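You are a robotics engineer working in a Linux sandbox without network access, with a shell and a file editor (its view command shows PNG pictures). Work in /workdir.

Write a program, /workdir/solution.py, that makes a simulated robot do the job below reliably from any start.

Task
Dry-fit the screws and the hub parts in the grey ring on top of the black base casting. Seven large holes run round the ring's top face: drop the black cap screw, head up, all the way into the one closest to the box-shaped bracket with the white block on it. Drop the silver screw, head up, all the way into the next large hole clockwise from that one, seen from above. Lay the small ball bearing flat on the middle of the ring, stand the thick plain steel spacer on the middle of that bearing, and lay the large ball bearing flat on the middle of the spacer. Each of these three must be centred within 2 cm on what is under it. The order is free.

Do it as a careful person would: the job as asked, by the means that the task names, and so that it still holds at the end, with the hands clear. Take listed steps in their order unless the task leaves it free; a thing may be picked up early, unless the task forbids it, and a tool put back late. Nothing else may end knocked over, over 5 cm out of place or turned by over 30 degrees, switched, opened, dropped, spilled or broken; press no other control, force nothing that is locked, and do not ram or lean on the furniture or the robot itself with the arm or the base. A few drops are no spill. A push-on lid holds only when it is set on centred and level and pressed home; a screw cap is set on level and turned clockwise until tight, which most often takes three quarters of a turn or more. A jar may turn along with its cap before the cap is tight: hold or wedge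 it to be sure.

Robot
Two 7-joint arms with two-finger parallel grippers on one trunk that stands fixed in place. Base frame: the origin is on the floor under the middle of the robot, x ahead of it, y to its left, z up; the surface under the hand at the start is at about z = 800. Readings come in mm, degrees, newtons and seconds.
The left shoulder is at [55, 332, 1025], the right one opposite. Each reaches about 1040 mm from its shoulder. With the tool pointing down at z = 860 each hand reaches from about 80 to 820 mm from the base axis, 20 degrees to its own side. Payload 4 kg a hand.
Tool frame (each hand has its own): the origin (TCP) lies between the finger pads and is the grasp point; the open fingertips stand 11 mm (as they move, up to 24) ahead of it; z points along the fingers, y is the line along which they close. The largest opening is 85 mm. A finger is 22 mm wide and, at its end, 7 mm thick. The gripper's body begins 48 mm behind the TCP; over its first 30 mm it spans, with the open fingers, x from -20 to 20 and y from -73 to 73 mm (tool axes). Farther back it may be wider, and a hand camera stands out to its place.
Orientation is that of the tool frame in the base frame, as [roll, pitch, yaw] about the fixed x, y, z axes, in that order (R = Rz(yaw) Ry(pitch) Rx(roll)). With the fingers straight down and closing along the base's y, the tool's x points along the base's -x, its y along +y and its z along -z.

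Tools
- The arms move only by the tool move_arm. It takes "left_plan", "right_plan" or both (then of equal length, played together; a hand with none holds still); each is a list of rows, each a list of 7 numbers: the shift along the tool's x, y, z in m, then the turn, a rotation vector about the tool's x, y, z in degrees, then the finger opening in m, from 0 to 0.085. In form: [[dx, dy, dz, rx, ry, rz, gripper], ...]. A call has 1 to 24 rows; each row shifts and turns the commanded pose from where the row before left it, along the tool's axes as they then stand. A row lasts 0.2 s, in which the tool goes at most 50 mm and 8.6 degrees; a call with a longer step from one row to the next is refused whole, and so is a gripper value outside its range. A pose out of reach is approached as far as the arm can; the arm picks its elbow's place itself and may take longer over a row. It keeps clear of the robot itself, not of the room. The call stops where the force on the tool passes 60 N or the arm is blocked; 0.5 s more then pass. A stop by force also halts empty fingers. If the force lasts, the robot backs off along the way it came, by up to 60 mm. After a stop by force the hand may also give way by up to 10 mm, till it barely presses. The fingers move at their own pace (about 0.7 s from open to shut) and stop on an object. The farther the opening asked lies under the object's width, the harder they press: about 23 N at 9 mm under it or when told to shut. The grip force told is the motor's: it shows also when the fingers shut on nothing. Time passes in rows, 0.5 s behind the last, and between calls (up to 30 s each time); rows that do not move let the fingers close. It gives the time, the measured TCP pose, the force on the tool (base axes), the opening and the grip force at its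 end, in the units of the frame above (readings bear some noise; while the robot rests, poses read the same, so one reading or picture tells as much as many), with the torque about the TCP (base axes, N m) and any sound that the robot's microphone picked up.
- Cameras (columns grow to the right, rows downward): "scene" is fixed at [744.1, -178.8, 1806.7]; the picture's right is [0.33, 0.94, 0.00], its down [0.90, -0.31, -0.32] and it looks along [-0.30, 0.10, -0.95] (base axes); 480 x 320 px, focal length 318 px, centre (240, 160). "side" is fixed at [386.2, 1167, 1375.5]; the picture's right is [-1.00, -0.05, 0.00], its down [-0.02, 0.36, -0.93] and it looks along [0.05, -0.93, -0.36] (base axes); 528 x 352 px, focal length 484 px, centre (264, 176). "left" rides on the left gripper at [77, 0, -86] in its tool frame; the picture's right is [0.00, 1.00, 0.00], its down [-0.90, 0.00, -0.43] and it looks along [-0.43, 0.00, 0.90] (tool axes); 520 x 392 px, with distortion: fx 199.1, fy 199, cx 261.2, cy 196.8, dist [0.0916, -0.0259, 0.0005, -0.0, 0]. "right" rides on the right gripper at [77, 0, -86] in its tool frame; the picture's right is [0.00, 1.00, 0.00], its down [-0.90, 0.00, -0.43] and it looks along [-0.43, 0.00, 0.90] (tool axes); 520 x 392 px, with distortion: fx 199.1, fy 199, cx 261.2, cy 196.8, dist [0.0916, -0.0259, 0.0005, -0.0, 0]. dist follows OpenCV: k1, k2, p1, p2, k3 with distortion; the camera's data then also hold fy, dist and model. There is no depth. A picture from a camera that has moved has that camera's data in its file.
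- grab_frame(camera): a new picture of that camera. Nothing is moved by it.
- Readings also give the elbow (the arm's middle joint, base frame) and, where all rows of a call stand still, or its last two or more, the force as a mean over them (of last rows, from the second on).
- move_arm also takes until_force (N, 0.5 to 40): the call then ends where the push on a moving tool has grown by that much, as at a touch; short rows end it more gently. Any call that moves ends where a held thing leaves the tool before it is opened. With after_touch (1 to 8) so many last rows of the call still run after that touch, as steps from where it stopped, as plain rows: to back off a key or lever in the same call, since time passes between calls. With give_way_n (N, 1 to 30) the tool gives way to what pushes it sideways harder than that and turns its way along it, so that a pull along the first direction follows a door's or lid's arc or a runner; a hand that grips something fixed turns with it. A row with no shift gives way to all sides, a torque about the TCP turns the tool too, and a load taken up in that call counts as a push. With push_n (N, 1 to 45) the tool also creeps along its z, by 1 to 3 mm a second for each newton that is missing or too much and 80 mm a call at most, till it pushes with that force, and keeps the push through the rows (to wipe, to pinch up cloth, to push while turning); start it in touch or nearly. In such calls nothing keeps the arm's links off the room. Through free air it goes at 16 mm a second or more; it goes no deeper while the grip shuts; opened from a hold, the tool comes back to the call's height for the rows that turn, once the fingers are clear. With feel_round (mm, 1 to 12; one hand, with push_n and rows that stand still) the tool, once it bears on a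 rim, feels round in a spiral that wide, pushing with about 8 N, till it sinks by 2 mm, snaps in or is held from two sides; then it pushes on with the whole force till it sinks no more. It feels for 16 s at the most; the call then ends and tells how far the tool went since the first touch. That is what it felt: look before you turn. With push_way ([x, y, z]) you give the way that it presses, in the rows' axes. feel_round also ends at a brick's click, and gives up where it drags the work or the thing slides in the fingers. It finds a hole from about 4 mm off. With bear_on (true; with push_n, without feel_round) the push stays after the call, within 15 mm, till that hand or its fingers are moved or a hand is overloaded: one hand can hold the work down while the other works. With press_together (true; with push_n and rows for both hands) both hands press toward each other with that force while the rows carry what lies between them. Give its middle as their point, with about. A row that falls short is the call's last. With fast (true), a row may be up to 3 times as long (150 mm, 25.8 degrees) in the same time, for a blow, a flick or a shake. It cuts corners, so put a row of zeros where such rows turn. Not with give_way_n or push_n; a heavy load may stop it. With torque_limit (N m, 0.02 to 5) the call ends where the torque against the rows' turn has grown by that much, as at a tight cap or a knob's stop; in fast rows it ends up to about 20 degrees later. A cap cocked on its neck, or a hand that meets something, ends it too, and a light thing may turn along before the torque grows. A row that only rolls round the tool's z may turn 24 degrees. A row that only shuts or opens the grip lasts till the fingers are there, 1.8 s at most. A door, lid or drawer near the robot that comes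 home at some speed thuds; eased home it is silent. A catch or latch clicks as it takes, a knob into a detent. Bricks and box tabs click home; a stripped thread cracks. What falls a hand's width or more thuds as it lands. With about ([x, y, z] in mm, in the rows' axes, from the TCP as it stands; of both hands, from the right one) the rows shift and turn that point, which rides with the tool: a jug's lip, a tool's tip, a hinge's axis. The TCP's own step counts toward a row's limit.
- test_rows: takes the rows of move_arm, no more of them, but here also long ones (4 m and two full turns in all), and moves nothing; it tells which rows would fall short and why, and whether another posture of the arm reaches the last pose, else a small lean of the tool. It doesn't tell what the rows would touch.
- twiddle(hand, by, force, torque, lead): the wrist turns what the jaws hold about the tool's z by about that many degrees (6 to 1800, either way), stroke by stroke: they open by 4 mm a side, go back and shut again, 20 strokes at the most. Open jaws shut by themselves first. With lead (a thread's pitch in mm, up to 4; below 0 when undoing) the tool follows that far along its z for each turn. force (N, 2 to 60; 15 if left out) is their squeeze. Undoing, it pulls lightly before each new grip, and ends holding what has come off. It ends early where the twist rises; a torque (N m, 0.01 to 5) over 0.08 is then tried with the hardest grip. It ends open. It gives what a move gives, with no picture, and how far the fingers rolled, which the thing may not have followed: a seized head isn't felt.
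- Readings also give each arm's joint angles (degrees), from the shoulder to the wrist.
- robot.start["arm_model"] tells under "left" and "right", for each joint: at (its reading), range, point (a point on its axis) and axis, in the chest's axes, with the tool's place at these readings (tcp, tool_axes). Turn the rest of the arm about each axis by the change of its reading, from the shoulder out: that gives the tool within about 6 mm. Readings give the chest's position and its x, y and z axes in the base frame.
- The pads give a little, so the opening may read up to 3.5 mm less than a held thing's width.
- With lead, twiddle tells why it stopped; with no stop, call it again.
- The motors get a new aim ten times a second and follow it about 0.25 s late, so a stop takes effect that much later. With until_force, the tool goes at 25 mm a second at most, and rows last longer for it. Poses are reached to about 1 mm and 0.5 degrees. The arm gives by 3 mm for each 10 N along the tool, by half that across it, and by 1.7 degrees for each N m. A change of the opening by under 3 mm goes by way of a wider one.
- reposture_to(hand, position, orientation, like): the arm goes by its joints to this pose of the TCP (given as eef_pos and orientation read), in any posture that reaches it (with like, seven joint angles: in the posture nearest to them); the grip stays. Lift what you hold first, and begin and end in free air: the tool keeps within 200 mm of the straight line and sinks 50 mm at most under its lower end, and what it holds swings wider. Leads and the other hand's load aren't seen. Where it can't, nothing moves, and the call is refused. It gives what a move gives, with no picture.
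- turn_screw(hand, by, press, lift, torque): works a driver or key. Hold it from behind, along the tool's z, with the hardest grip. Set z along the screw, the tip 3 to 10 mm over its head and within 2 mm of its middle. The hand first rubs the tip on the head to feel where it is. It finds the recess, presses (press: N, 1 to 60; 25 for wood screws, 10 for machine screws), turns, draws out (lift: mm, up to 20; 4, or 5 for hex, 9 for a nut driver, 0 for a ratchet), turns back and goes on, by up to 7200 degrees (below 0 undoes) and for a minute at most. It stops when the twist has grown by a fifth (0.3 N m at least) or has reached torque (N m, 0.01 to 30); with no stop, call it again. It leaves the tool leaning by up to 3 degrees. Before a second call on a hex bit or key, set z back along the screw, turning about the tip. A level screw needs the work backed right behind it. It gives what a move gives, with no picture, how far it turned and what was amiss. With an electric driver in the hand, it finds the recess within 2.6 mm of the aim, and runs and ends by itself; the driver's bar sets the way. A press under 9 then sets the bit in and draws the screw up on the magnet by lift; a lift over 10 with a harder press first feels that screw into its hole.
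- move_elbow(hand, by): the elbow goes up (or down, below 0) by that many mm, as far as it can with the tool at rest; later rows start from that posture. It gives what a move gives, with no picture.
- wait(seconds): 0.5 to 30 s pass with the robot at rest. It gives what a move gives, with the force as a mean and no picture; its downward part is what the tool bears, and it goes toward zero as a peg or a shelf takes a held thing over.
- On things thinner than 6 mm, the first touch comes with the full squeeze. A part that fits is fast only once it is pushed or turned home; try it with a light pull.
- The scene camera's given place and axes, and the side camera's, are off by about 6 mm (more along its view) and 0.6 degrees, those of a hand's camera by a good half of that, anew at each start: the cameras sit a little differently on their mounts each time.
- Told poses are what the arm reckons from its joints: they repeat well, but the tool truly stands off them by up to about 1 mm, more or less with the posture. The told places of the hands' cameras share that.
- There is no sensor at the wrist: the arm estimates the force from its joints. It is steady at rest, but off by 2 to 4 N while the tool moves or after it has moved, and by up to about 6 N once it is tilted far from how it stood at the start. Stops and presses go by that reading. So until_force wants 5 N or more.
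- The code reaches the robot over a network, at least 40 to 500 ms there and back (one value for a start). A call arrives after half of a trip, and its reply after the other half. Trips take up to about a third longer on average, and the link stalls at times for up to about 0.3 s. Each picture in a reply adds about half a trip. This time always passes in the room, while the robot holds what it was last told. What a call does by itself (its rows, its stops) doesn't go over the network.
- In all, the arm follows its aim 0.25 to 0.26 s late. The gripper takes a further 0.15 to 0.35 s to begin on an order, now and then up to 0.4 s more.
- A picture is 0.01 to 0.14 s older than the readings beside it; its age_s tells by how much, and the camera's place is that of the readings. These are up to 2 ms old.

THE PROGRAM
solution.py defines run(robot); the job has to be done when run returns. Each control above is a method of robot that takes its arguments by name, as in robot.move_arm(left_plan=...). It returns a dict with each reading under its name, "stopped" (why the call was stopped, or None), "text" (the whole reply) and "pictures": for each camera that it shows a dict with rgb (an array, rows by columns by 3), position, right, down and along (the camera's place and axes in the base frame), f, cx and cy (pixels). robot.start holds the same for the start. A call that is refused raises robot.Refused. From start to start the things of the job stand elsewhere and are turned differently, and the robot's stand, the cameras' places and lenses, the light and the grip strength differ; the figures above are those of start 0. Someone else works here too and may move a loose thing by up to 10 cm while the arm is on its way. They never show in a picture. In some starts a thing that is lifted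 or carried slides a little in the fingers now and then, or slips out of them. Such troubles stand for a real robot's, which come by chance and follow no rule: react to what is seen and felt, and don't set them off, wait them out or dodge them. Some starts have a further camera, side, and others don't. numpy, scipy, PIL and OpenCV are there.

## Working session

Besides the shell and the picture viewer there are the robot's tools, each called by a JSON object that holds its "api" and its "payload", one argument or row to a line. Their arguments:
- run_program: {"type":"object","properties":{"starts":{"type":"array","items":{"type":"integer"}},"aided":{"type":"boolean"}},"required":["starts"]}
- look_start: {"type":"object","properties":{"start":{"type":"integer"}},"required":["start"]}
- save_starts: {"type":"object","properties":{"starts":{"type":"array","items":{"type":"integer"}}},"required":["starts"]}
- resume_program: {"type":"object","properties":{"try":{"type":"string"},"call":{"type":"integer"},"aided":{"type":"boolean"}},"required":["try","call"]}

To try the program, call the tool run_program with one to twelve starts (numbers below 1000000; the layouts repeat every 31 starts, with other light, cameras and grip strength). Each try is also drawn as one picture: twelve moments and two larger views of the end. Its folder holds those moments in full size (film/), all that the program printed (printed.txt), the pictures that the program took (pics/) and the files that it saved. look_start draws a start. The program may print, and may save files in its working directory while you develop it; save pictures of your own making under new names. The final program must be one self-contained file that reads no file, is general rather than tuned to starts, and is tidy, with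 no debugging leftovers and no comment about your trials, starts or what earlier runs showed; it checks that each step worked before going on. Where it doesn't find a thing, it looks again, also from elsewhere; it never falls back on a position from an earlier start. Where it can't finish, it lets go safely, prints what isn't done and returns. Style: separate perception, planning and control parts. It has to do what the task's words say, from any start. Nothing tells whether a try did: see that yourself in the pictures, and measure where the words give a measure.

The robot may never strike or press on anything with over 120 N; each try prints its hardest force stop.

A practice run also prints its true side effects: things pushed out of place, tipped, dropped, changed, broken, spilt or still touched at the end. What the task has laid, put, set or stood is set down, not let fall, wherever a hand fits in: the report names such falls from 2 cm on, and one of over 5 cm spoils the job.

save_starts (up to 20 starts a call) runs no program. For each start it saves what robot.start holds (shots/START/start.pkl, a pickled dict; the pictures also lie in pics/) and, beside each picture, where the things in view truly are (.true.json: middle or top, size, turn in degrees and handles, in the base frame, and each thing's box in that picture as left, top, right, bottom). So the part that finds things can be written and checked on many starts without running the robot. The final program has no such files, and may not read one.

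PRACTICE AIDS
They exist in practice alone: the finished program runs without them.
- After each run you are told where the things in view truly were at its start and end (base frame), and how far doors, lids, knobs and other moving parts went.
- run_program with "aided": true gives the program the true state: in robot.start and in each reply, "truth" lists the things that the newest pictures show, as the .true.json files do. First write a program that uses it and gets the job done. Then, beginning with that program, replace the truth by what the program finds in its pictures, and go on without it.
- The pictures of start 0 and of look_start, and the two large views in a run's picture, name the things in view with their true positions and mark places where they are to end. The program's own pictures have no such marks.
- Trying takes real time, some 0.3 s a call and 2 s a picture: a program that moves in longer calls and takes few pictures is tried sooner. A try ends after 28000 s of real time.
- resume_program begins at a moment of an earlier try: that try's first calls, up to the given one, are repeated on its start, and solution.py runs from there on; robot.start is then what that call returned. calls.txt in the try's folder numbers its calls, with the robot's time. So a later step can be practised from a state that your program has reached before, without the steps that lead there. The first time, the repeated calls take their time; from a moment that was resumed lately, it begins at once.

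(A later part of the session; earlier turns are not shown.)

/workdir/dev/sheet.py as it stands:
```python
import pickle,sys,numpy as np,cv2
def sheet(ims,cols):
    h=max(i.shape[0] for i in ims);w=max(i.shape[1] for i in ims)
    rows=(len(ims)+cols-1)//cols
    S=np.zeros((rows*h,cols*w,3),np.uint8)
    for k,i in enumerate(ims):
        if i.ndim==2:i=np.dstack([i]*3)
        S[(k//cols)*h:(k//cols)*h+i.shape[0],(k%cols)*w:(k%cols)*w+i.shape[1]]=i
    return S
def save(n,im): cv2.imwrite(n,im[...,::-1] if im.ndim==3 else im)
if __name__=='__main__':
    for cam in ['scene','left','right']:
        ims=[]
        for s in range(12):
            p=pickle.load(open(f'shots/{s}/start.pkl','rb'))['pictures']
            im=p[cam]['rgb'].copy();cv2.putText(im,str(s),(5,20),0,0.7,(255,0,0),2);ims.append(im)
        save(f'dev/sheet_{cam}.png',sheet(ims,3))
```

View /workdir/dev/sheet_scene.png

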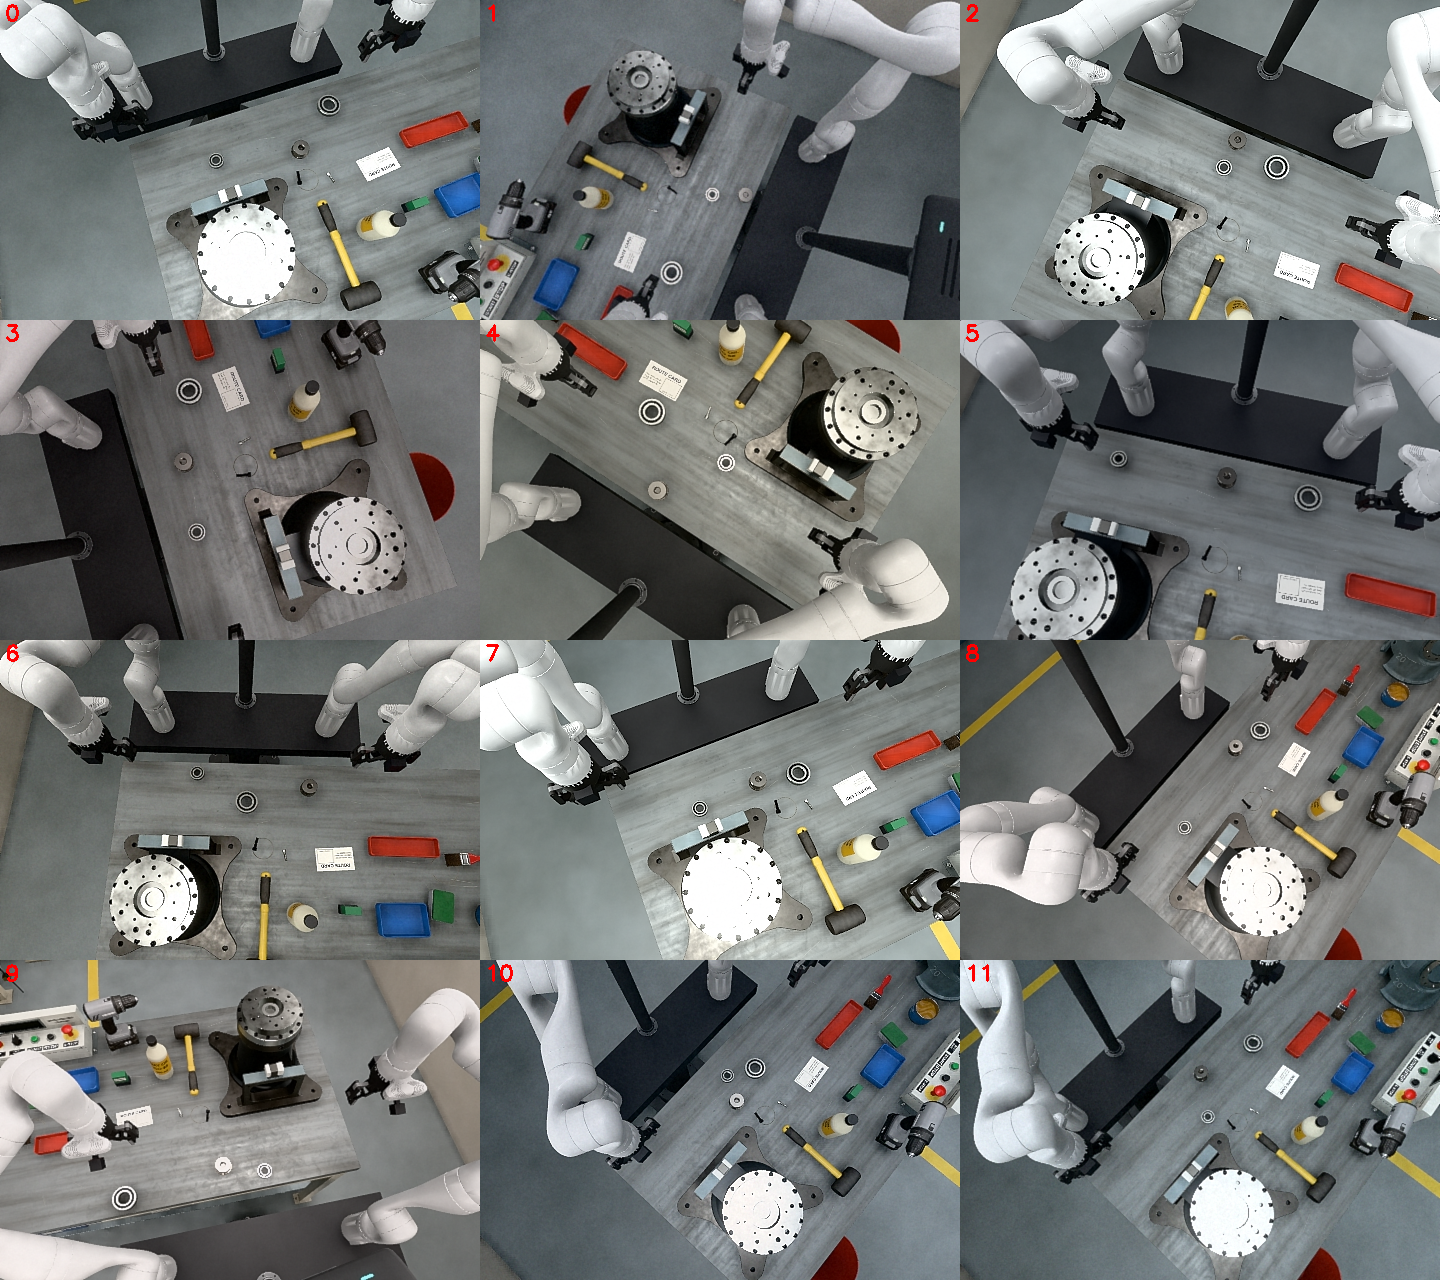

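```bash
cd /workdir; python3 - <<'E'
import json,glob,pickle
for s in range(31):
    T={}
    for f in glob.glob(f'/workdir/shots/{s}/pics/*.true.json'):
        for t in json.load(open(f))['things']: T[t['name']]=t
    st=pickle.load(open(f'/workdir/shots/{s}/start.pkl','rb'))
    g=lambda n:(tuple(int(v) for v in T[n].get('centre',T[n].get('top'))[:2]) if n in T else None)
    print(s,len(st['pictures']),int(st['pictures']['scene']['f']),int(st['pictures']['left']['f']),'ring',g('gear ring face'),T['gear ring face']['yaw'],'cap',g('cap screw'),T['cap screw']['yaw'],'zn',g('zinc screw'),T['zinc screw']['yaw'],'L',g('large ball bearing'),'Sp',g('large steel spacer'),'S',g('small ball bearing'))
E
```

```text
0 4 317 199 ring (720, -150) -90.0 cap (548, 101) -90.0 zn (582, 200) -90.0 L (339, 301) Sp (460, 141) S (403, -136)
1 4 288 199 ring (670, -200) -90.0 cap (498, 51) -90.0 zn (532, 150) -90.0 L (367, 319) Sp (235, -47) S (350, 3)
2 4 349 199 ring (670, -200) -90.0 cap (498, 51) -90.0 zn (532, 150) -90.0 L (268, 140) Sp (239, -8) S (335, -14)
3 4 366 199 ring (670, -200) -90.0 cap (498, 51) -90.0 zn (532, 150) -90.0 L (415, 347) Sp (338, 140) S (315, -70)
4 4 381 199 ring (670, -250) -90.0 cap (498, 1) -90.0 zn (532, 100) -90.0 L (440, 242) Sp (254, 97) S (432, -27)
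5 4 382 199 ring (670, -250) -90.0 cap (498, 1) -90.0 zn (532, 100) -90.0 L (277, 249) Sp (273, 7) S (288, -321)
6 4 308 199 ring (720, -200) -90.0 cap (548, 51) -90.0 zn (582, 150) -90.0 L (400, 15) Sp (342, 236) S (296, -167)
7 4 305 199 ring (670, -150) -90.0 cap (498, 101) -90.0 zn (532, 200) -90.0 L (422, 216) Sp (395, 78) S (406, -134)
8 4 284 199 ring (670, -150) -90.0 cap (498, 101) -90.0 zn (532, 200) -90.0 L (363, 384) Sp (331, 258) S (375, -113)
9 4 308 199 ring (720, -150) -90.0 cap (548, 101) -90.0 zn (582, 200) -90.0 L (301, 418) Sp (346, 76) S (302, -62)
10 4 290 199 ring (720, -250) -90.0 cap (548, 1) -90.0 zn (582, 100) -90.0 L (412, 138) Sp (446, -10) S (352, 44)
11 4 286 199 ring (720, -200) -90.0 cap (548, 51) -90.0 zn (582, 150) -90.0 L (398, 372) Sp (327, 131) S (463, 15)
12 4 269 199 ring (670, -200) -90.0 cap (498, 51) -90.0 zn (532, 150) -90.0 L (265, 396) Sp (281, 120) S (285, -131)
13 4 348 199 ring (670, -200) -90.0 cap (498, 51) -90.0 zn (532, 150) -90.0 L (341, 405) Sp (413, -170) S (366, -335)
14 4 431 199 ring (670, -200) -90.0 cap (498, 51) -90.0 zn (532, 150) -90.0 L (351, 27) Sp (382, -153) S (344, -63)
15 4 318 199 ring (670, -150) -90.0 cap (498, 101) -90.0 zn (532, 200) -90.0 L (311, 463) Sp (255, 180) S (423, -187)
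16 4 361 199 ring (670, -250) -90.0 cap (498, 1) -90.0 zn (532, 100) -90.0 L (404, 255) Sp (250, -129) S (314, -320)
17 4 275 199 ring (670, -200) -90.0 cap (498, 51) -90.0 zn (532, 150) -90.0 L (271, 29) Sp (403, 104) S (404, -34)
18 4 286 199 ring (670, -200) -90.0 cap (498, 51) -90.0 zn (532, 150) -90.0 L (349, 183) Sp (369, 2) S (426, -165)
19 4 382 199 ring (670, -200) -90.0 cap (498, 51) -90.0 zn (532, 150) -90.0 L (370, 170) Sp (278, 112) S (265, -82)
20 4 382 199 ring (670, -200) -90.0 cap (498, 51) -90.0 zn (532, 150) -90.0 L (419, 230) Sp (287, 124) S (390, 112)
21 4 353 199 ring (670, -150) -90.0 cap (498, 101) -90.0 zn (532, 200) -90.0 L (395, 173) Sp (274, 308) S (333, -79)
22 4 255 199 ring (670, -150) -90.0 cap (498, 101) -90.0 zn (532, 200) -90.0 L (427, 191) Sp (232, 245) S (283, -45)
23 4 257 199 ring (720, -150) -90.0 cap (548, 101) -90.0 zn (582, 200) -90.0 L (422, 205) Sp (328, 258) S (403, -167)
24 4 385 199 ring (670, -200) -90.0 cap (498, 51) -90.0 zn (532, 150) -90.0 L (284, 270) Sp (343, -26) S (246, 1)
25 4 389 199 ring (720, -200) -90.0 cap (548, 51) -90.0 zn (582, 150) -90.0 L (316, 291) Sp (351, 184) S (285, -6)
26 4 310 199 ring (670, -200) -90.0 cap (498, 51) -90.0 zn (532, 150) -90.0 L (438, 191) Sp (274, -20) S (286, -247)
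27 4 397 199 ring (670, -250) -90.0 cap (498, 1) -90.0 zn (532, 100) -90.0 L (319, 165) Sp (411, 36) S (401, -170)
28 4 335 199 ring (670, -200) -90.0 cap (498, 51) -90.0 zn (532, 150) -90.0 L (371, 260) Sp (245, 79) S (296, -202)
29 4 346 199 ring (720, -250) -90.0 cap (548, 1) -90.0 zn (582, 100) -90.0 L (441, 339) Sp (389, -184) S (319, -316)
30 4 276 199 ring (670, -200) -90.0 cap (498, 51) -90.0 zn (532, 150) -90.0 L (432, 257) Sp (230, 218) S (382, -294)
```

```bash
cd /workdir; python3 - <<'E'
import pickle,cv2,sys
sys.path.insert(0,'dev')
from sheet import *
ims=[]
for s,cam,box in [(4,'scene',(200,20,460,220)),(5,'scene',(30,150,290,320)),(0,'side',(80,60,340,290)),(3,'side',(0,0,528,352))]:
    im=pickle.load(open(f'shots/{s}/start.pkl','rb'))['pictures'][cam]['rgb']
    c=im[box[1]:box[3],box[0]:box[2]]
    k=800/c.shape[1]
    ims.append(cv2.resize(c,None,fx=k,fy=k,interpolation=cv2.INTER_CUBIC))
save('dev/z.png',sheet(ims,2))
E
```

```text
(no output)
```

View /workdir/dev/z.png

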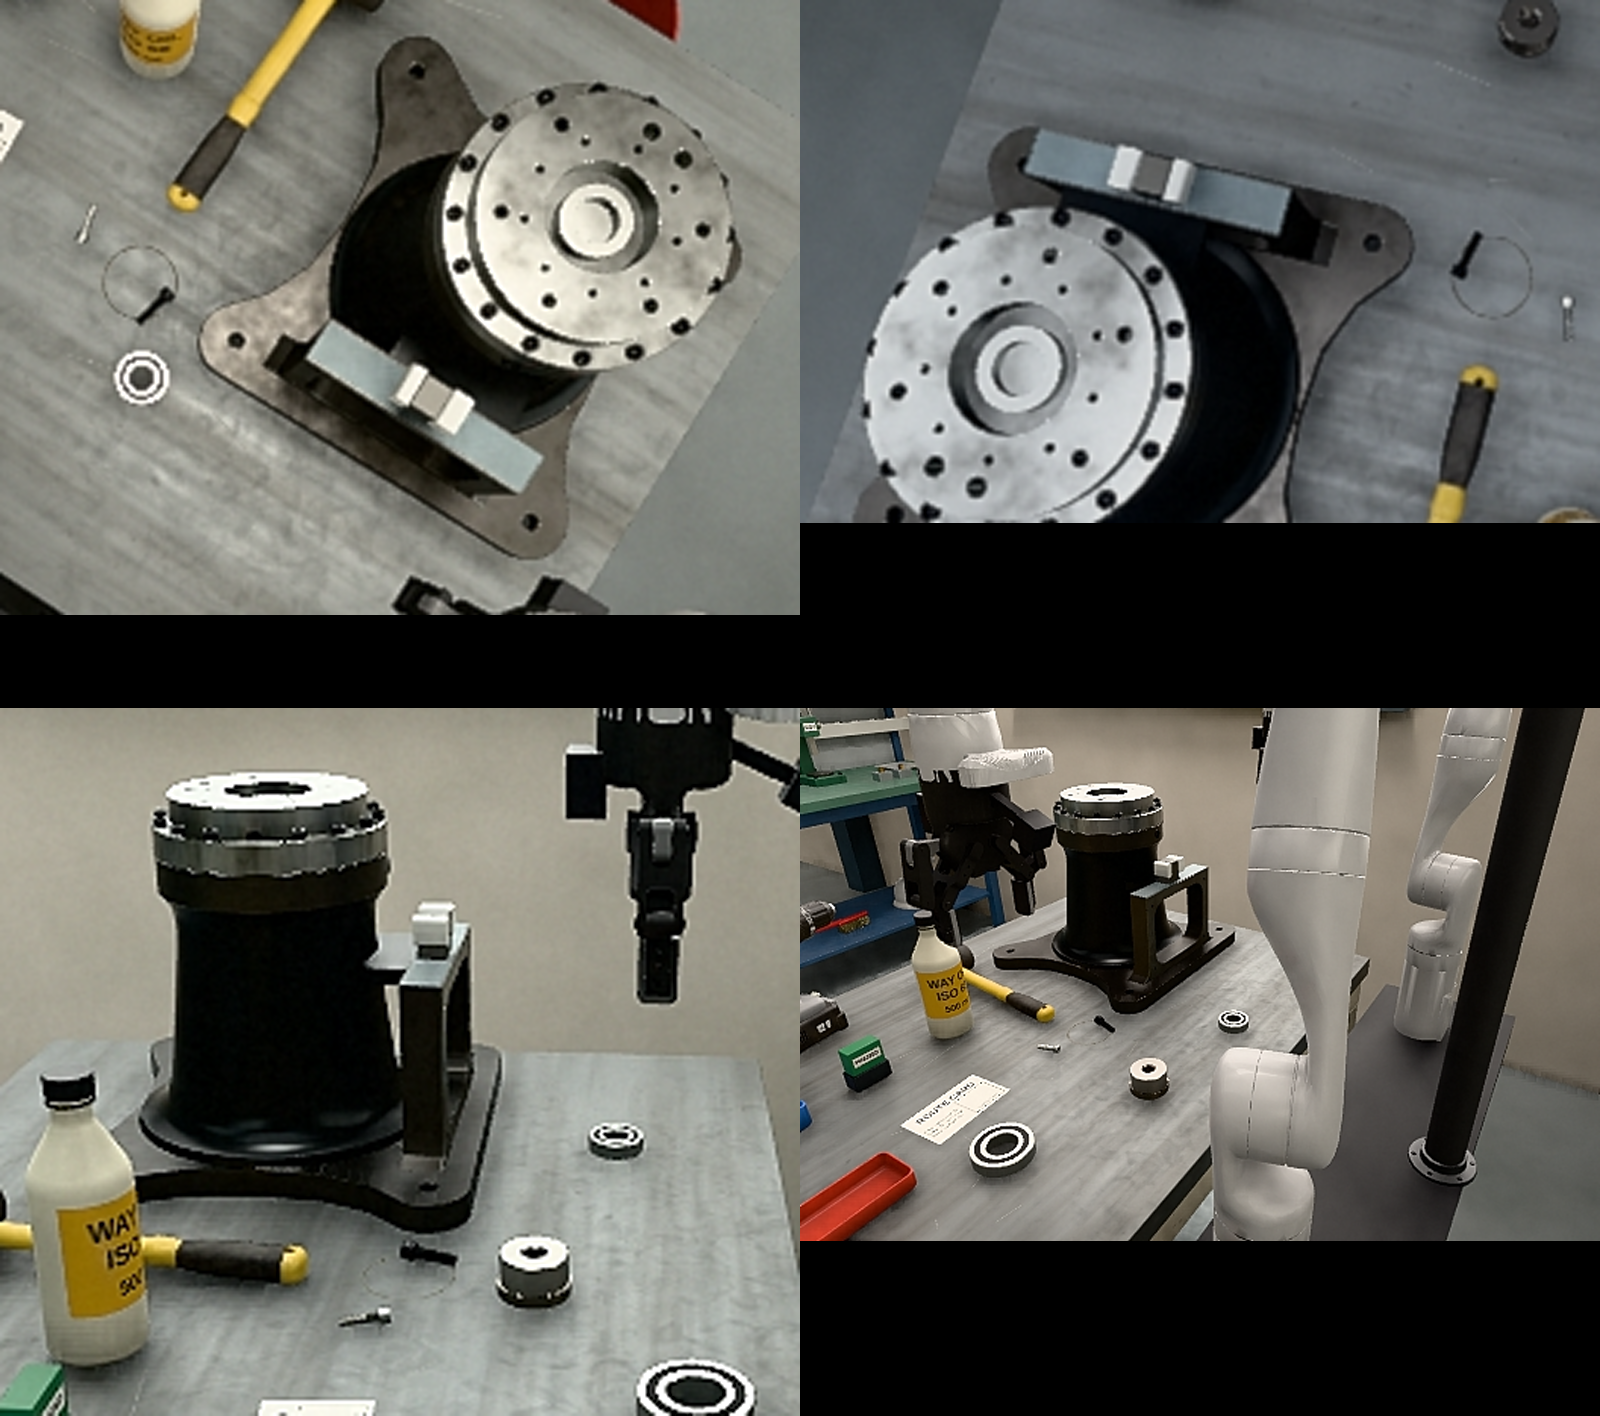

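```bash
cd /workdir; cat > dev/base.py <<'E'
import numpy as np, cv2, pickle
from scipy.spatial.transform import Rotation as Rot
def pose(r,h): return np.array(r[h+'_eef_pos'],float), Rot.from_euler('xyz',r[h+'_orientation'],degrees=True).as_matrix()
DOWN=np.diag([-1.,1,-1])
def Rz(a): return Rot.from_euler('z',a,degrees=True).as_matrix()
def Ry(a): return Rot.from_euler('y',a,degrees=True).as_matrix()
def Rx(a): return Rot.from_euler('x',a,degrees=True).as_matrix()
class Arm:
    def __init__(s,robot,h):
        s.r=robot;s.h=h;s.last=robot.start;s.p,s.R=pose(robot.start,h);s.g=min(85,robot.start[h+'_width'])
    def rows(s,p,R,g,step=45,ang=8):
        rv=Rot.from_matrix(s.R.T@R).as_rotvec(degrees=True)
        n=int(max(1,np.ceil(np.linalg.norm(p-s.p)/step),np.ceil(np.linalg.norm(rv)/ang)))
        out=[];Rc=s.R
        for i in range(n):
            out.append([*(Rc.T@(p-s.p)/n/1000),*(rv/n),g/1000]);Rc=Rc@Rot.from_rotvec(rv/n,degrees=True).as_matrix()
        return [[float(v) for v in r] for r in out]
    def go(s,p=None,R=None,g=None,step=45,ang=8,**kw):
        p=s.p if p is None else np.array(p,float);R=s.R if R is None else R;g=s.g if g is None else g
        rows=s.rows(p,R,g,step,ang);s.g=g
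        for i in range(0,len(rows),24):
            r=s.r.move_arm(**{s.h+'_plan':rows[i:i+24]},**kw)
            if r['stopped']:break
        s.last=r;pm,Rm=pose(r,s.h)
        e=np.linalg.norm(pm-p);a=np.degrees(Rot.from_matrix(Rm.T@R).magnitude())
        print(s.h,'go',p.round(1),'->',pm,'err %.1f %.1f'%(e,a),r['stopped'],r[s.h+'_ft_force'],r[s.h+'_width'],r[s.h+'_joint angles'],list(r['pictures']),r['time'])
        if r['stopped'] or e>3 or a>2: s.p,s.R=pm,Rm;print(r['text'])
        else: s.p,s.R=p,R
        return r
E
cat dev/base.py > solution.py; cat >> solution.py <<'E'
def run(robot):
    T={t['name']:t for t in robot.start['truth']}
    print([m for m in dir(robot) if not m.startswith('_')])
    L=Arm(robot,'left');R=Arm(robot,'right')
    c=np.array(T['gear ring face']['top'])
    r=R.go(R.p+[0,0,130]);print(r['text']);print(r.keys())
    R.go(c+[-40,0,120],Ry(-10)@DOWN)
    r=robot.grab_frame(camera='right');print(r['text'],r.keys())
    R.go(c+[20,0,70],DOWN);robot.grab_frame(camera='right')
    R.go(c+[-50,0,40],DOWN);robot.grab_frame(camera='right')
    for n in ['cap screw','zinc screw','large ball bearing','large steel spacer','small ball bearing']:
        p=np.array(T[n]['centre'])
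        L.go([p[0],p[1],960],DOWN);robot.grab_frame(camera='left')
        L.go([p[0],p[1],870],DOWN);robot.grab_frame(camera='left')
        L.go([p[0],p[1],960],DOWN)
    robot.grab_frame(camera='side');robot.grab_frame(camera='scene')
E
```

```text
(no output)
```

{"api": "run_program", "payload": {
  "starts": [3],
  "aided": true
}}

```text
start 3: the program ran to its end; ended at 32 s after 34 calls; force stops 0; side effects: none; picture: runs/003_start3/film.png
truly, at the start (base frame, mm): cap screw middle [498.0, 51.0, 806.0], turned -90.0 degrees; front ring hole top [600.0, -200.0, 1108.0], turned -90.0 degrees; zinc screw middle [532.0, 150.0, 805.0], turned -90.0 degrees; front left ring hole top [635.0, -139.0, 1108.0], turned -90.0 degrees; small ball bearing middle [315.0, -70.0, 807.0], turned 43.0 degrees; gear ring face top [670.0, -200.0, 1134.0], turned -90.0 degrees; large steel spacer middle [338.0, 140.0, 817.0], turned 113.0 degrees; large ball bearing middle [415.0, 347.0, 809.0], turned -148.0 degrees; route card middle [540.0, 320.0, 801.0], turned -86.0 degrees; base casting middle [667.0, -200.0, 967.0], turned -90.0 degrees; oil bottle cap middle [720.0, 190.0, 1003.0], turned -90.0 degrees; pin tray middle [493.0, 550.0, 812.0], turned -90.0 degrees; pre-inked stamp middle [700.0, 350.0, 834.0], turned -90.0 degrees; oil bottle middle [720.0, 190.0, 904.0], turned -90.0 degrees
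truly, at the end (base frame, mm): cap screw middle [498.0, 51.0, 806.0], turned -90.0 degrees; front ring hole top [600.0, -200.0, 1108.0], turned -90.0 degrees; zinc screw middle [532.0, 150.0, 805.0], turned -90.0 degrees; front left ring hole top [635.0, -139.0, 1108.0], turned -90.0 degrees; small ball bearing middle [315.0, -70.0, 807.0], turned 43.0 degrees; gear ring face top [670.0, -200.0, 1134.0], turned -90.0 degrees; large steel spacer middle [338.0, 140.0, 817.0], turned 113.0 degrees; large ball bearing middle [415.0, 347.0, 809.0], turned -148.0 degrees; base casting middle [667.0, -200.0, 967.0], turned -90.0 degrees
 -> [338.4 142.  870.1] err 2.0 0.1 None [1.2, 1.4, 0.4] 85.1 [-95.5, -48.8, -92.4, 120.2, -53.6, 69.1, -152.2] [] 24.6
left go [338. 140. 960.] -> [338.  140.1 960.2] err 0.2 0.1 None [1.2, 2.2, -0.2] 85.1 [-89.2, -42.3, -82.1, 111.4, -42.8, 79.3, -160.5] [] 26.6
left go [315. -70. 960.] -> [316.  -58.3 959.6] err 11.7 0.3 None [-0.1, 2.0, 0.9] 85.1 [-87.6, -74.9, -61.7, 88.6, -73.5, 117.4, -175.7] [] 28.5
time: 28.5
left_eef_pos: [316.0, -58.3, 959.6]
left_orientation: [179.8, 0.2, 179.9]
left_ft_force: [-0.1, 2.0, 0.9]
left_moment: [-0.44, 0.04, 0.21]
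left_width: 85.1
left_grip_force: 0.1
left_joint angles: [-87.6, -74.9, -61.7, 88.6, -73.5, 117.4, -175.7]
left_elbow: [34.0, -77.0, 1128.9]
left hand out of reach, approached as far as the arm can: row 5 (row 5: joint 6, 7 at its end (1 is at the shoulder); short by 12.0 mm and 0.0 degrees)
right_eef_pos: [580.3, -225.6, 1232.8]
right_orientation: [-180.0, 6.4, -179.9]
right_ft_force: [-0.2, -0.4, -0.3]
right_moment: [-0.23, -0.19, 0.01]
right_width: 85.1
right_grip_force: 0.1
right_joint angles: [175.5, -37.1, 123.1, 27.9, 40.1, 117.6, 158.0]
right_elbow: [310.2, -334.0, 1364.0]
left joints allow a turn about the tool's z of: [150.0, 0.0]
chest position: [-0.1, 0.0, 1024.8]
chest axes: [[1.0, 0.0, 0.0], [0.0, 1.0, 0.0], [0.0, 0.0, 1.0]]
left go [315. -70. 870.] -> [314.7 -70.  869.9] err 0.3 0.3 None [1.1, 2.1, 1.7] 85.1 [-87.4, -86.6, -62.9, 94.8, -84.1, 116.7, -175.6] [] 30.0
left go [315. -70. 960.] -> [314.9 -67.1 926.7] err 33.4 0.9 None [0.5, -0.5, 0.3] 85.1 [-87.7, -79.3, -61.8, 91.2, -78.2, 117.5, -175.3] [] 31.2
time: 31.2
left_eef_pos: [314.9, -67.1, 926.7]
left_orientation: [-179.3, -0.1, 179.5]
left_ft_force: [0.5, -0.5, 0.3]
left_moment: [0.01, 0.24, 0.1]
left_width: 85.1
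left_grip_force: 0.1
left_joint angles: [-87.7, -79.3, -61.8, 91.2, -78.2, 117.5, -175.3]
left_elbow: [34.0, -83.9, 1097.0]
left hand out of reach, approached as far as the arm can: row 2 (row 2: joint 6, 7 at its end (1 is at the shoulder); short by 34.0 mm and 0.0 degrees)
right_eef_pos: [580.4, -225.5, 1232.8]
right_orientation: [-180.0, 6.4, -179.9]
right_ft_force: [-0.1, -1.0, -0.1]
right_moment: [-0.13, -0.16, -0.11]
right_width: 85.1
right_grip_force: 0.1
right_joint angles: [175.5, -37.1, 123.1, 27.8, 40.1, 117.6, 158.0]
right_elbow: [310.2, -334.0, 1364.0]
left joints allow a turn about the tool's z of: [210.0, 0.0]
chest position: [-0.1, 0.0, 1024.8]
chest axes: [[1.0, 0.0, 0.0], [0.0, 1.0, 0.0], [0.0, 0.0, 1.0]]
```

```bash
cd /workdir; ls runs/003_start3 runs/003_start3/*/; head -120 runs/003_start3/printed.txt | cut -c1-300
```

```text
runs/003_start3:
calls.txt
film
film.png
pics
printed.txt
solution.py

runs/003_start3/film/:
00_0s.png
01_6s.png
02_6s.png
03_12s.png
04_19s.png
05_19s.png
06_25s.png
07_25s.png
08_30s.png
09_32s.png
10_32s.png
11_32s.png

runs/003_start3/pics/:
000_left.json
000_left.png
000_right.json
000_right.png
000_scene.json
000_scene.png
000_side.json
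000_side.png
003_right.json
003_right.png
005_right.json
005_right.png
008_right.json
008_right.png
010_left.json
010_left.png
012_left.json
012_left.png
016_left.json
016_left.png
018_left.json
018_left.png
022_left.json
022_left.png
024_left.json
024_left.png
027_left.json
027_left.png
030_left.json
030_left.png
033_left.json
033_left.png
036_left.json
036_left.png
038_side.json
038_side.png
039_scene.json
039_scene.png
['Refused', 'start']
right go [ 373.6 -335.3 1259.2] -> [ 373.4 -335.7 1259.5] err 0.5 0.2 None [-2.2, -1.0, -1.8] 85.1 [107.8, -13.7, 86.4, 65.2, 15.1, 114.7, 164.9] [] 1.2
time: 1.2
left_eef_pos: [373.9, 335.1, 1129.5]
left_orientation: [-180.0, 0.1, 180.0]
left_ft_force: [-0.4, 0.2, -0.3]
left_moment: [-0.03, -0.06, 0.0]
left_width: 85.1
left_grip_force: 0.1
left_joint angles: [-108.4, -19.7, -78.3, 89.9, -19.4, 93.9, -150.5]
left_elbow: [97.0, 187.1, 1419.1]
right_eef_pos: [373.4, -335.7, 1259.5]
right_orientation: [179.9, 0.1, 179.9]
right_ft_force: [-2.2, -1.0, -1.8]
right_moment: [-0.24, -0.42, 0.12]
right_width: 85.1
right_grip_force: 0.1
right_joint angles: [107.8, -13.7, 86.4, 65.2, 15.1, 114.7, 164.9]
right_elbow: [99.0, -416.0, 1435.0]
right joints allow a turn about the tool's z of: [350.0, -20.0]
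chest position: [-0.1, 0.0, 1024.8]
chest axes: [[1.0, 0.0, 0.0], [0.0, 1.0, 0.0], [0.0, 0.0, 1.0]]
dict_keys(['stopped', 'text', 'time', 'left_eef_pos', 'left_orientation', 'left_ft_force', 'left_moment', 'left_width', 'left_grip_force', 'left_joint angles', 'left_elbow', 'right_eef_pos', 'right_orientation', 'right_ft_force', 'right_moment', 'right_width', 'right_grip_force', 'right_joint angles
right go [ 630. -200. 1254.] -> [ 567.2 -232.9 1252.9] err 70.9 2.1 None [-1.4, -1.5, -1.4] 85.1 [175.2, -33.4, 129.7, 28.4, 34.2, 117.2, 160.1] [] 3.5
time: 3.5
left_eef_pos: [373.9, 335.2, 1129.4]
left_orientation: [-180.0, 0.1, 180.0]
left_ft_force: [0.5, 0.3, 0.1]
left_moment: [-0.2, 0.13, 0.02]
left_width: 85.1
left_grip_force: 0.0
left_joint angles: [-108.5, -19.7, -78.4, 89.8, -19.4, 94.0, -150.5]
left_elbow: [97.0, 187.1, 1419.1]
right_eef_pos: [567.2, -232.9, 1252.9]
right_orientation: [180.0, 7.9, -179.9]
right_ft_force: [-1.4, -1.5, -1.4]
right_moment: [-0.04, -0.34, 0.15]
right_width: 85.1
right_grip_force: 0.0
right_joint angles: [175.2, -33.4, 129.7, 28.4, 34.2, 117.2, 160.1]
right_elbow: [288.1, -333.0, 1379.0]
right hand out of reach, approached as far as the arm can: row 6 (row 6: joint 1, 6 at its end (1 is at the shoulder); short by 29.0 mm and 1.0 degrees)
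right joints allow a turn about the tool's z of: [330.0, -10.0]
chest position: [-0.1, 0.0, 1024.8]
chest axes: [[1.0, 0.0001, 0.0], [-0.0001, 1.0, 0.0], [0.0, 0.0, 1.0]]
taken dict_keys(['stopped', 'text', 'taken', 'truth', 'pictures'])
right go [ 690. -200. 1204.] -> [ 570.6 -232.8 1251.7] err 132.7 7.9 None [-1.9, -1.7, -1.4] 85.1 [175.6, -33.9, 129.7, 27.7, 34.6, 117.2, 160.4] [] 4.6
time: 4.6
left_eef_pos: [373.9, 335.2, 1129.5]
left_orientation: [-180.0, 0.1, 180.0]
left_ft_force: [0.7, 0.4, 0.8]
left_moment: [-0.25, 0.14, 0.02]
left_width: 85.1
left_grip_force: 0.1
left_joint angles: [-108.5, -19.7, -78.3, 89.8, -19.4, 94.0, -150.5]
left_elbow: [97.0, 187.1, 1419.1]
right_eef_pos: [570.6, -232.8, 1251.7]
right_orientation: [179.9, 7.9, -179.9]
right_ft_force: [-1.9, -1.7, -1.4]
right_moment: [0.03, -0.31, 0.02]
right_width: 85.1
right_grip_force: 0.0
right_joint angles: [175.6, -33.9, 129.7, 27.7, 34.6, 117.2, 160.4]
right_elbow: [291.1, -332.0, 1377.0]
right hand out of reach, approached as far as the arm can: row 1 (row 1: joint 1, 6 at its end (1 is at the shoulder); short by 30.0 mm and 2.0 degrees)
right joints allow a turn about the tool's z of: [330.0, -10.0]
chest position: [-0.1, 0.0, 1024.8]
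chest axes: [[1.0, 0.0, 0.0], [0.0, 1.0, 0.0], [0.0, 0.0, 1.0]]
right go [ 620. -200. 1174.] -> [ 580.4 -225.5 1232.7] err 75.3 6.4 None [-1.6, -0.1, -2.2] 85.1 [175.5, -37.1, 123.1, 27.9, 40.1, 117.6, 158.0] [] 5.7
time: 5.7
left_eef_pos: [373.9, 335.2, 1129.4]
left_orientation: [-180.0, 0.1, 180.0]
left_ft_force: [0.5, 0.7, 0.7]
left_moment: [-0.25, 0.18, 0.04]
left_width: 85.1
left_grip_force: 0.0
left_joint angles: [-108.5, -19.7, -78.3, 89.8, -19.4, 94.0, -150.5]
left_elbow: [97.0, 187.1, 1419.1]
right_eef_pos: [580.4, -225.5, 1232.7]
right_orientation: [180.0, 6.4, -179.9]
right_ft_force: [-1.6, -0.1, -2.2]
right_moment: [-0.25, -0.52, 0.07]
right_width: 85.1
right_grip_force: 0.1
right_joint angles: [175.5, -37.1, 123.1, 27.9, 40.1, 117.6, 158.0]
right_elbow: [310.1, -334.8, 1363.9]
right hand out of reach, approached as far as the arm can: row 1 (row 1: joint 1, 6 at its end (1 is at the shoulder); short by 11.0 mm and 1.0 degrees)
right joints allow a turn about the tool's z of: [330.0, -10.0]
chest position: [-0.1, 0.0, 1024.8]
chest axes: [[1.0, 0.0, 0.0], [0.0, 1.0, 0.0], [0.0, 0.0, 1.0]]
left go [498.  51. 960.] -> [497.6  51.4 960.7] err 0.9 0.1 None [1.9, 3.0, 0.3] 85.1 [-114.2, -51.4, -102.4, 77.0, -49.8, 88.6, -173.6] [] 8.9
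left go [498.  51. 870.] -> [498.2  51.3 870.7] err 0.8 0.0 None [-0.4, 1.7, 0.4] 85.1 [-114.4, -57.4, -106.9, 84.8, -55.3, 78.8, -169.3] [] 10.1
left go [498.  51. 960.] -> [497.5  50.9 959. ] err 1.1 0.1 None [0.1, 1.2, 0.5] 85.1 [-114.2, -51.3, -103.0, 77.1, -49.5, 88.1, -173.8] [] 12.1
left go [532. 150. 960.] -> [532.  150.1 960.2] err 0.2 0.1 None [-0.3, 3.8, 0.1] 85.1 [-124.5, -49.5, -103.4, 80.1, -47.8, 86.4, -161.7] [] 14.1
left go [532. 150. 870.] -> [532.3 149.9 869.6] err 0.5 0.0 None [0.3, 2.4, 1.6] 85.1 [-125.0, -55.8, -107.7, 87.9, -54.0, 76.7, -157.0] [] 15.3
left go [532. 150. 960.] -> [531.8 149.8 960. ] err 0.3 0.2 None [-0.2, 2.2, 0.2] 85.1 [-124.4, -49.3, -103.5, 80.2, -47.7, 86.2, -161.7] [] 16.7
left go [415. 347. 960.] -> [414.3 347.2 959.7] err 0.8 0.4 None [1.4, 1.5, -0.4] 85.1 [-129.5, -34.4, -94.4, 108.7, -36.6, 72.3, -133.1] [] 18.5
left go [415. 347. 870.] -> [414.4 346.8 870.6] err 0.9 0.0 None [0.3, 1.1, 2.3] 85.1 [-136.5, -41.2, -104.4, 116.9, -46.9, 60.9, -124.9] [] 19.8
left go [415. 347. 960.] -> [415.1 346.7 960.2] err 0.4 0.3 None [-0.2, 1.0, -1.8] 85.1 [-129.1, -34.3, -94.3, 108.6, -36.3, 72.1, -133.6] [] 21.0
left go [338. 140. 960.] -> [338.3 141.2 959.9] err 1.2 0.1 None [-0.2, 1.3, 1.8] 85.1 [-89.3, -42.4, -82.0, 111.5, -42.8, 79.4, -160.2] [] 23.4
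left go [338. 140. 870.] -> [338.4 142.  870.1] err 2.0 0.1 None [1.2, 1.4, 0.4] 85.1 [-95.5, -48.8, -92.4, 120.2, -53.6, 69.1, -152.2] [] 24.6
left go [338. 140. 960.] -> [338.  140.1 960.2] err 0.2 0.1 None [1.2, 2.2, -0.2] 85.1 [-89.2, -42.3, -82.1, 111.4, -42.8, 79.3, -160.5] [] 26.6
left go [315. -70. 960.] -> [316.  -58.3 959.6] err 11.7 0.3 None [-0.1, 2.0, 0.9] 85.1 [-87.6, -74.9, -61.7, 88.6, -73.5, 117.4, -175.7] [] 28.5
time: 28.5
left_eef_pos: [316.0, -58.3, 959.6]
left_orientation: [179.8, 0.2, 179.9]
left_ft_force: [-0.1, 2.0, 0.9]
left_moment: [-0.44, 0.04, 0.21]
left_width: 85.1
left_grip_force: 0.1
left_joint angles: [-87.6, -74.9, -61.7, 88.6, -73.5, 117.4, -175.7]
left_elbow: [34.0, -77.0, 1128.9]
left hand out of reach, approached as far as the arm can: row 5 (row 5: joint 6, 7 at its end (1 is at the shoulder); short by 12.0 mm and 0.0 degrees)
right_eef_pos: [580.3, -225.6, 1232.8]
right_orientation: [-180.0, 6.4, -179.9]
right_ft_force: [-0.2, -0.4, -0.3]
right_moment: [-0.23, -0.19, 0.01]
right_width: 85.1
right_grip_force: 0.1
right_joint angles: [175.5, -37.1, 123.1, 27.9, 40.1, 117.6, 158.0]
```

View /workdir/runs/003_start3/film.png

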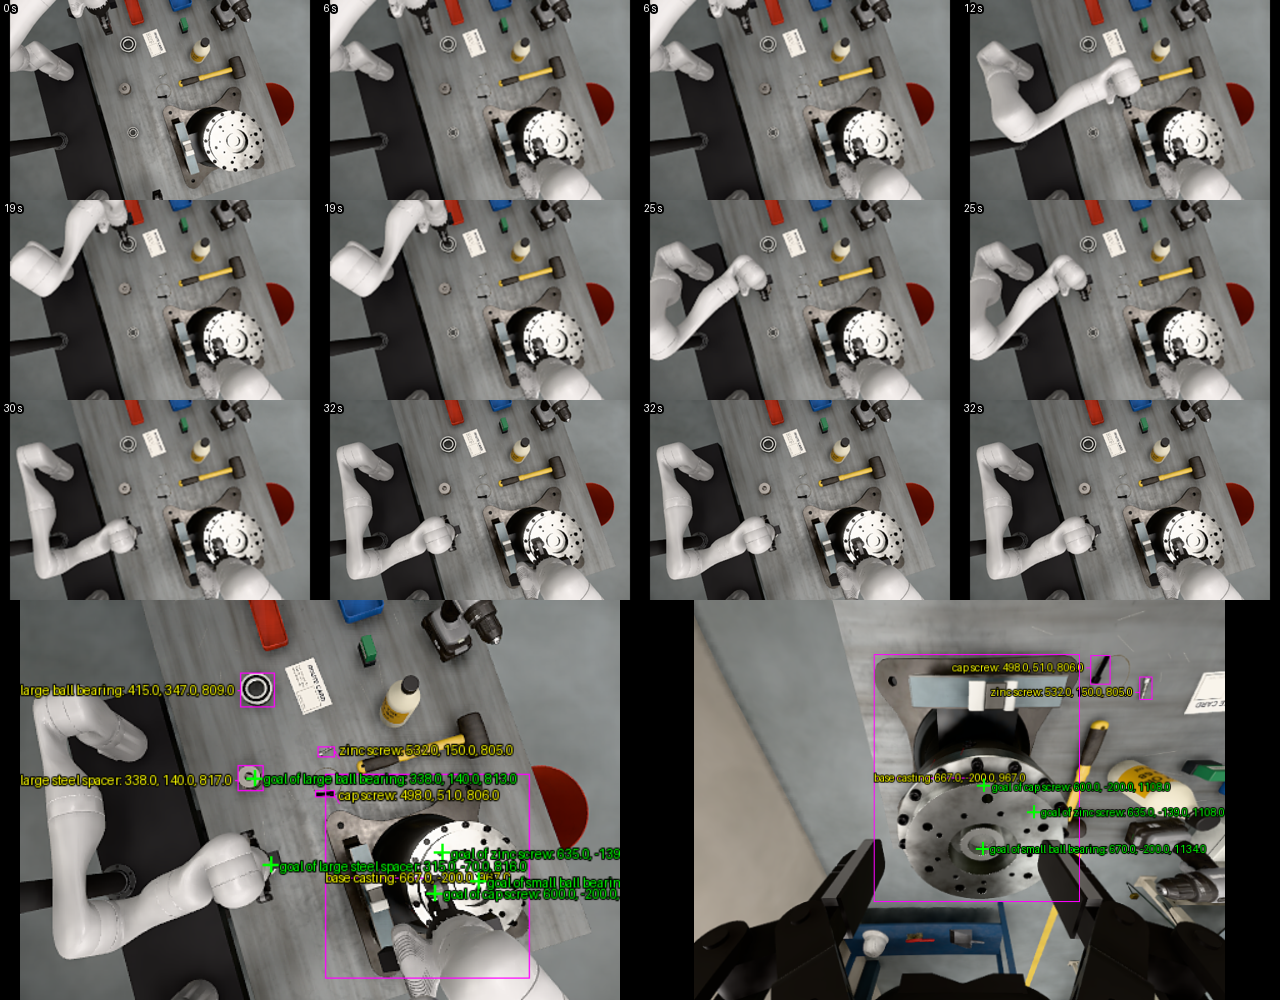

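```bash
cd /workdir; cat > dev/show.py <<'E'
import sys,cv2,numpy as np,glob,os
sys.path.insert(0,'/workdir/dev')
from sheet import sheet
# show.py out cols scale files...
out,cols,k=sys.argv[1],int(sys.argv[2]),float(sys.argv[3])
ims=[]
for f in sys.argv[4:]:
    box=None
    if '@' in f: f,b=f.split('@');box=[int(v) for v in b.split(',')]
    im=cv2.imread(f)
    if box: im=im[box[1]:box[3],box[0]:box[2]]
    im=cv2.resize(im,None,fx=k,fy=k,interpolation=cv2.INTER_CUBIC if k>1 else cv2.INTER_AREA)
    cv2.putText(im,os.path.basename(f)[:-4],(4,14),0,0.45,(0,0,255),1);ims.append(im)
cv2.imwrite(out,sheet(ims,cols))
E
cd runs/003_start3/pics; python3 ../../../dev/show.py ../../../dev/z.png 3 1 005_right.png 010_left.png 012_left.png 016_left.png 018_left.png 024_left.png 027_left.png 030_left.png 036_left.png;  python3 ../../../dev/show.py ../../../dev/z2.png 3 4 008_right.png@180,60,400,310
```

```text
(no output)
```

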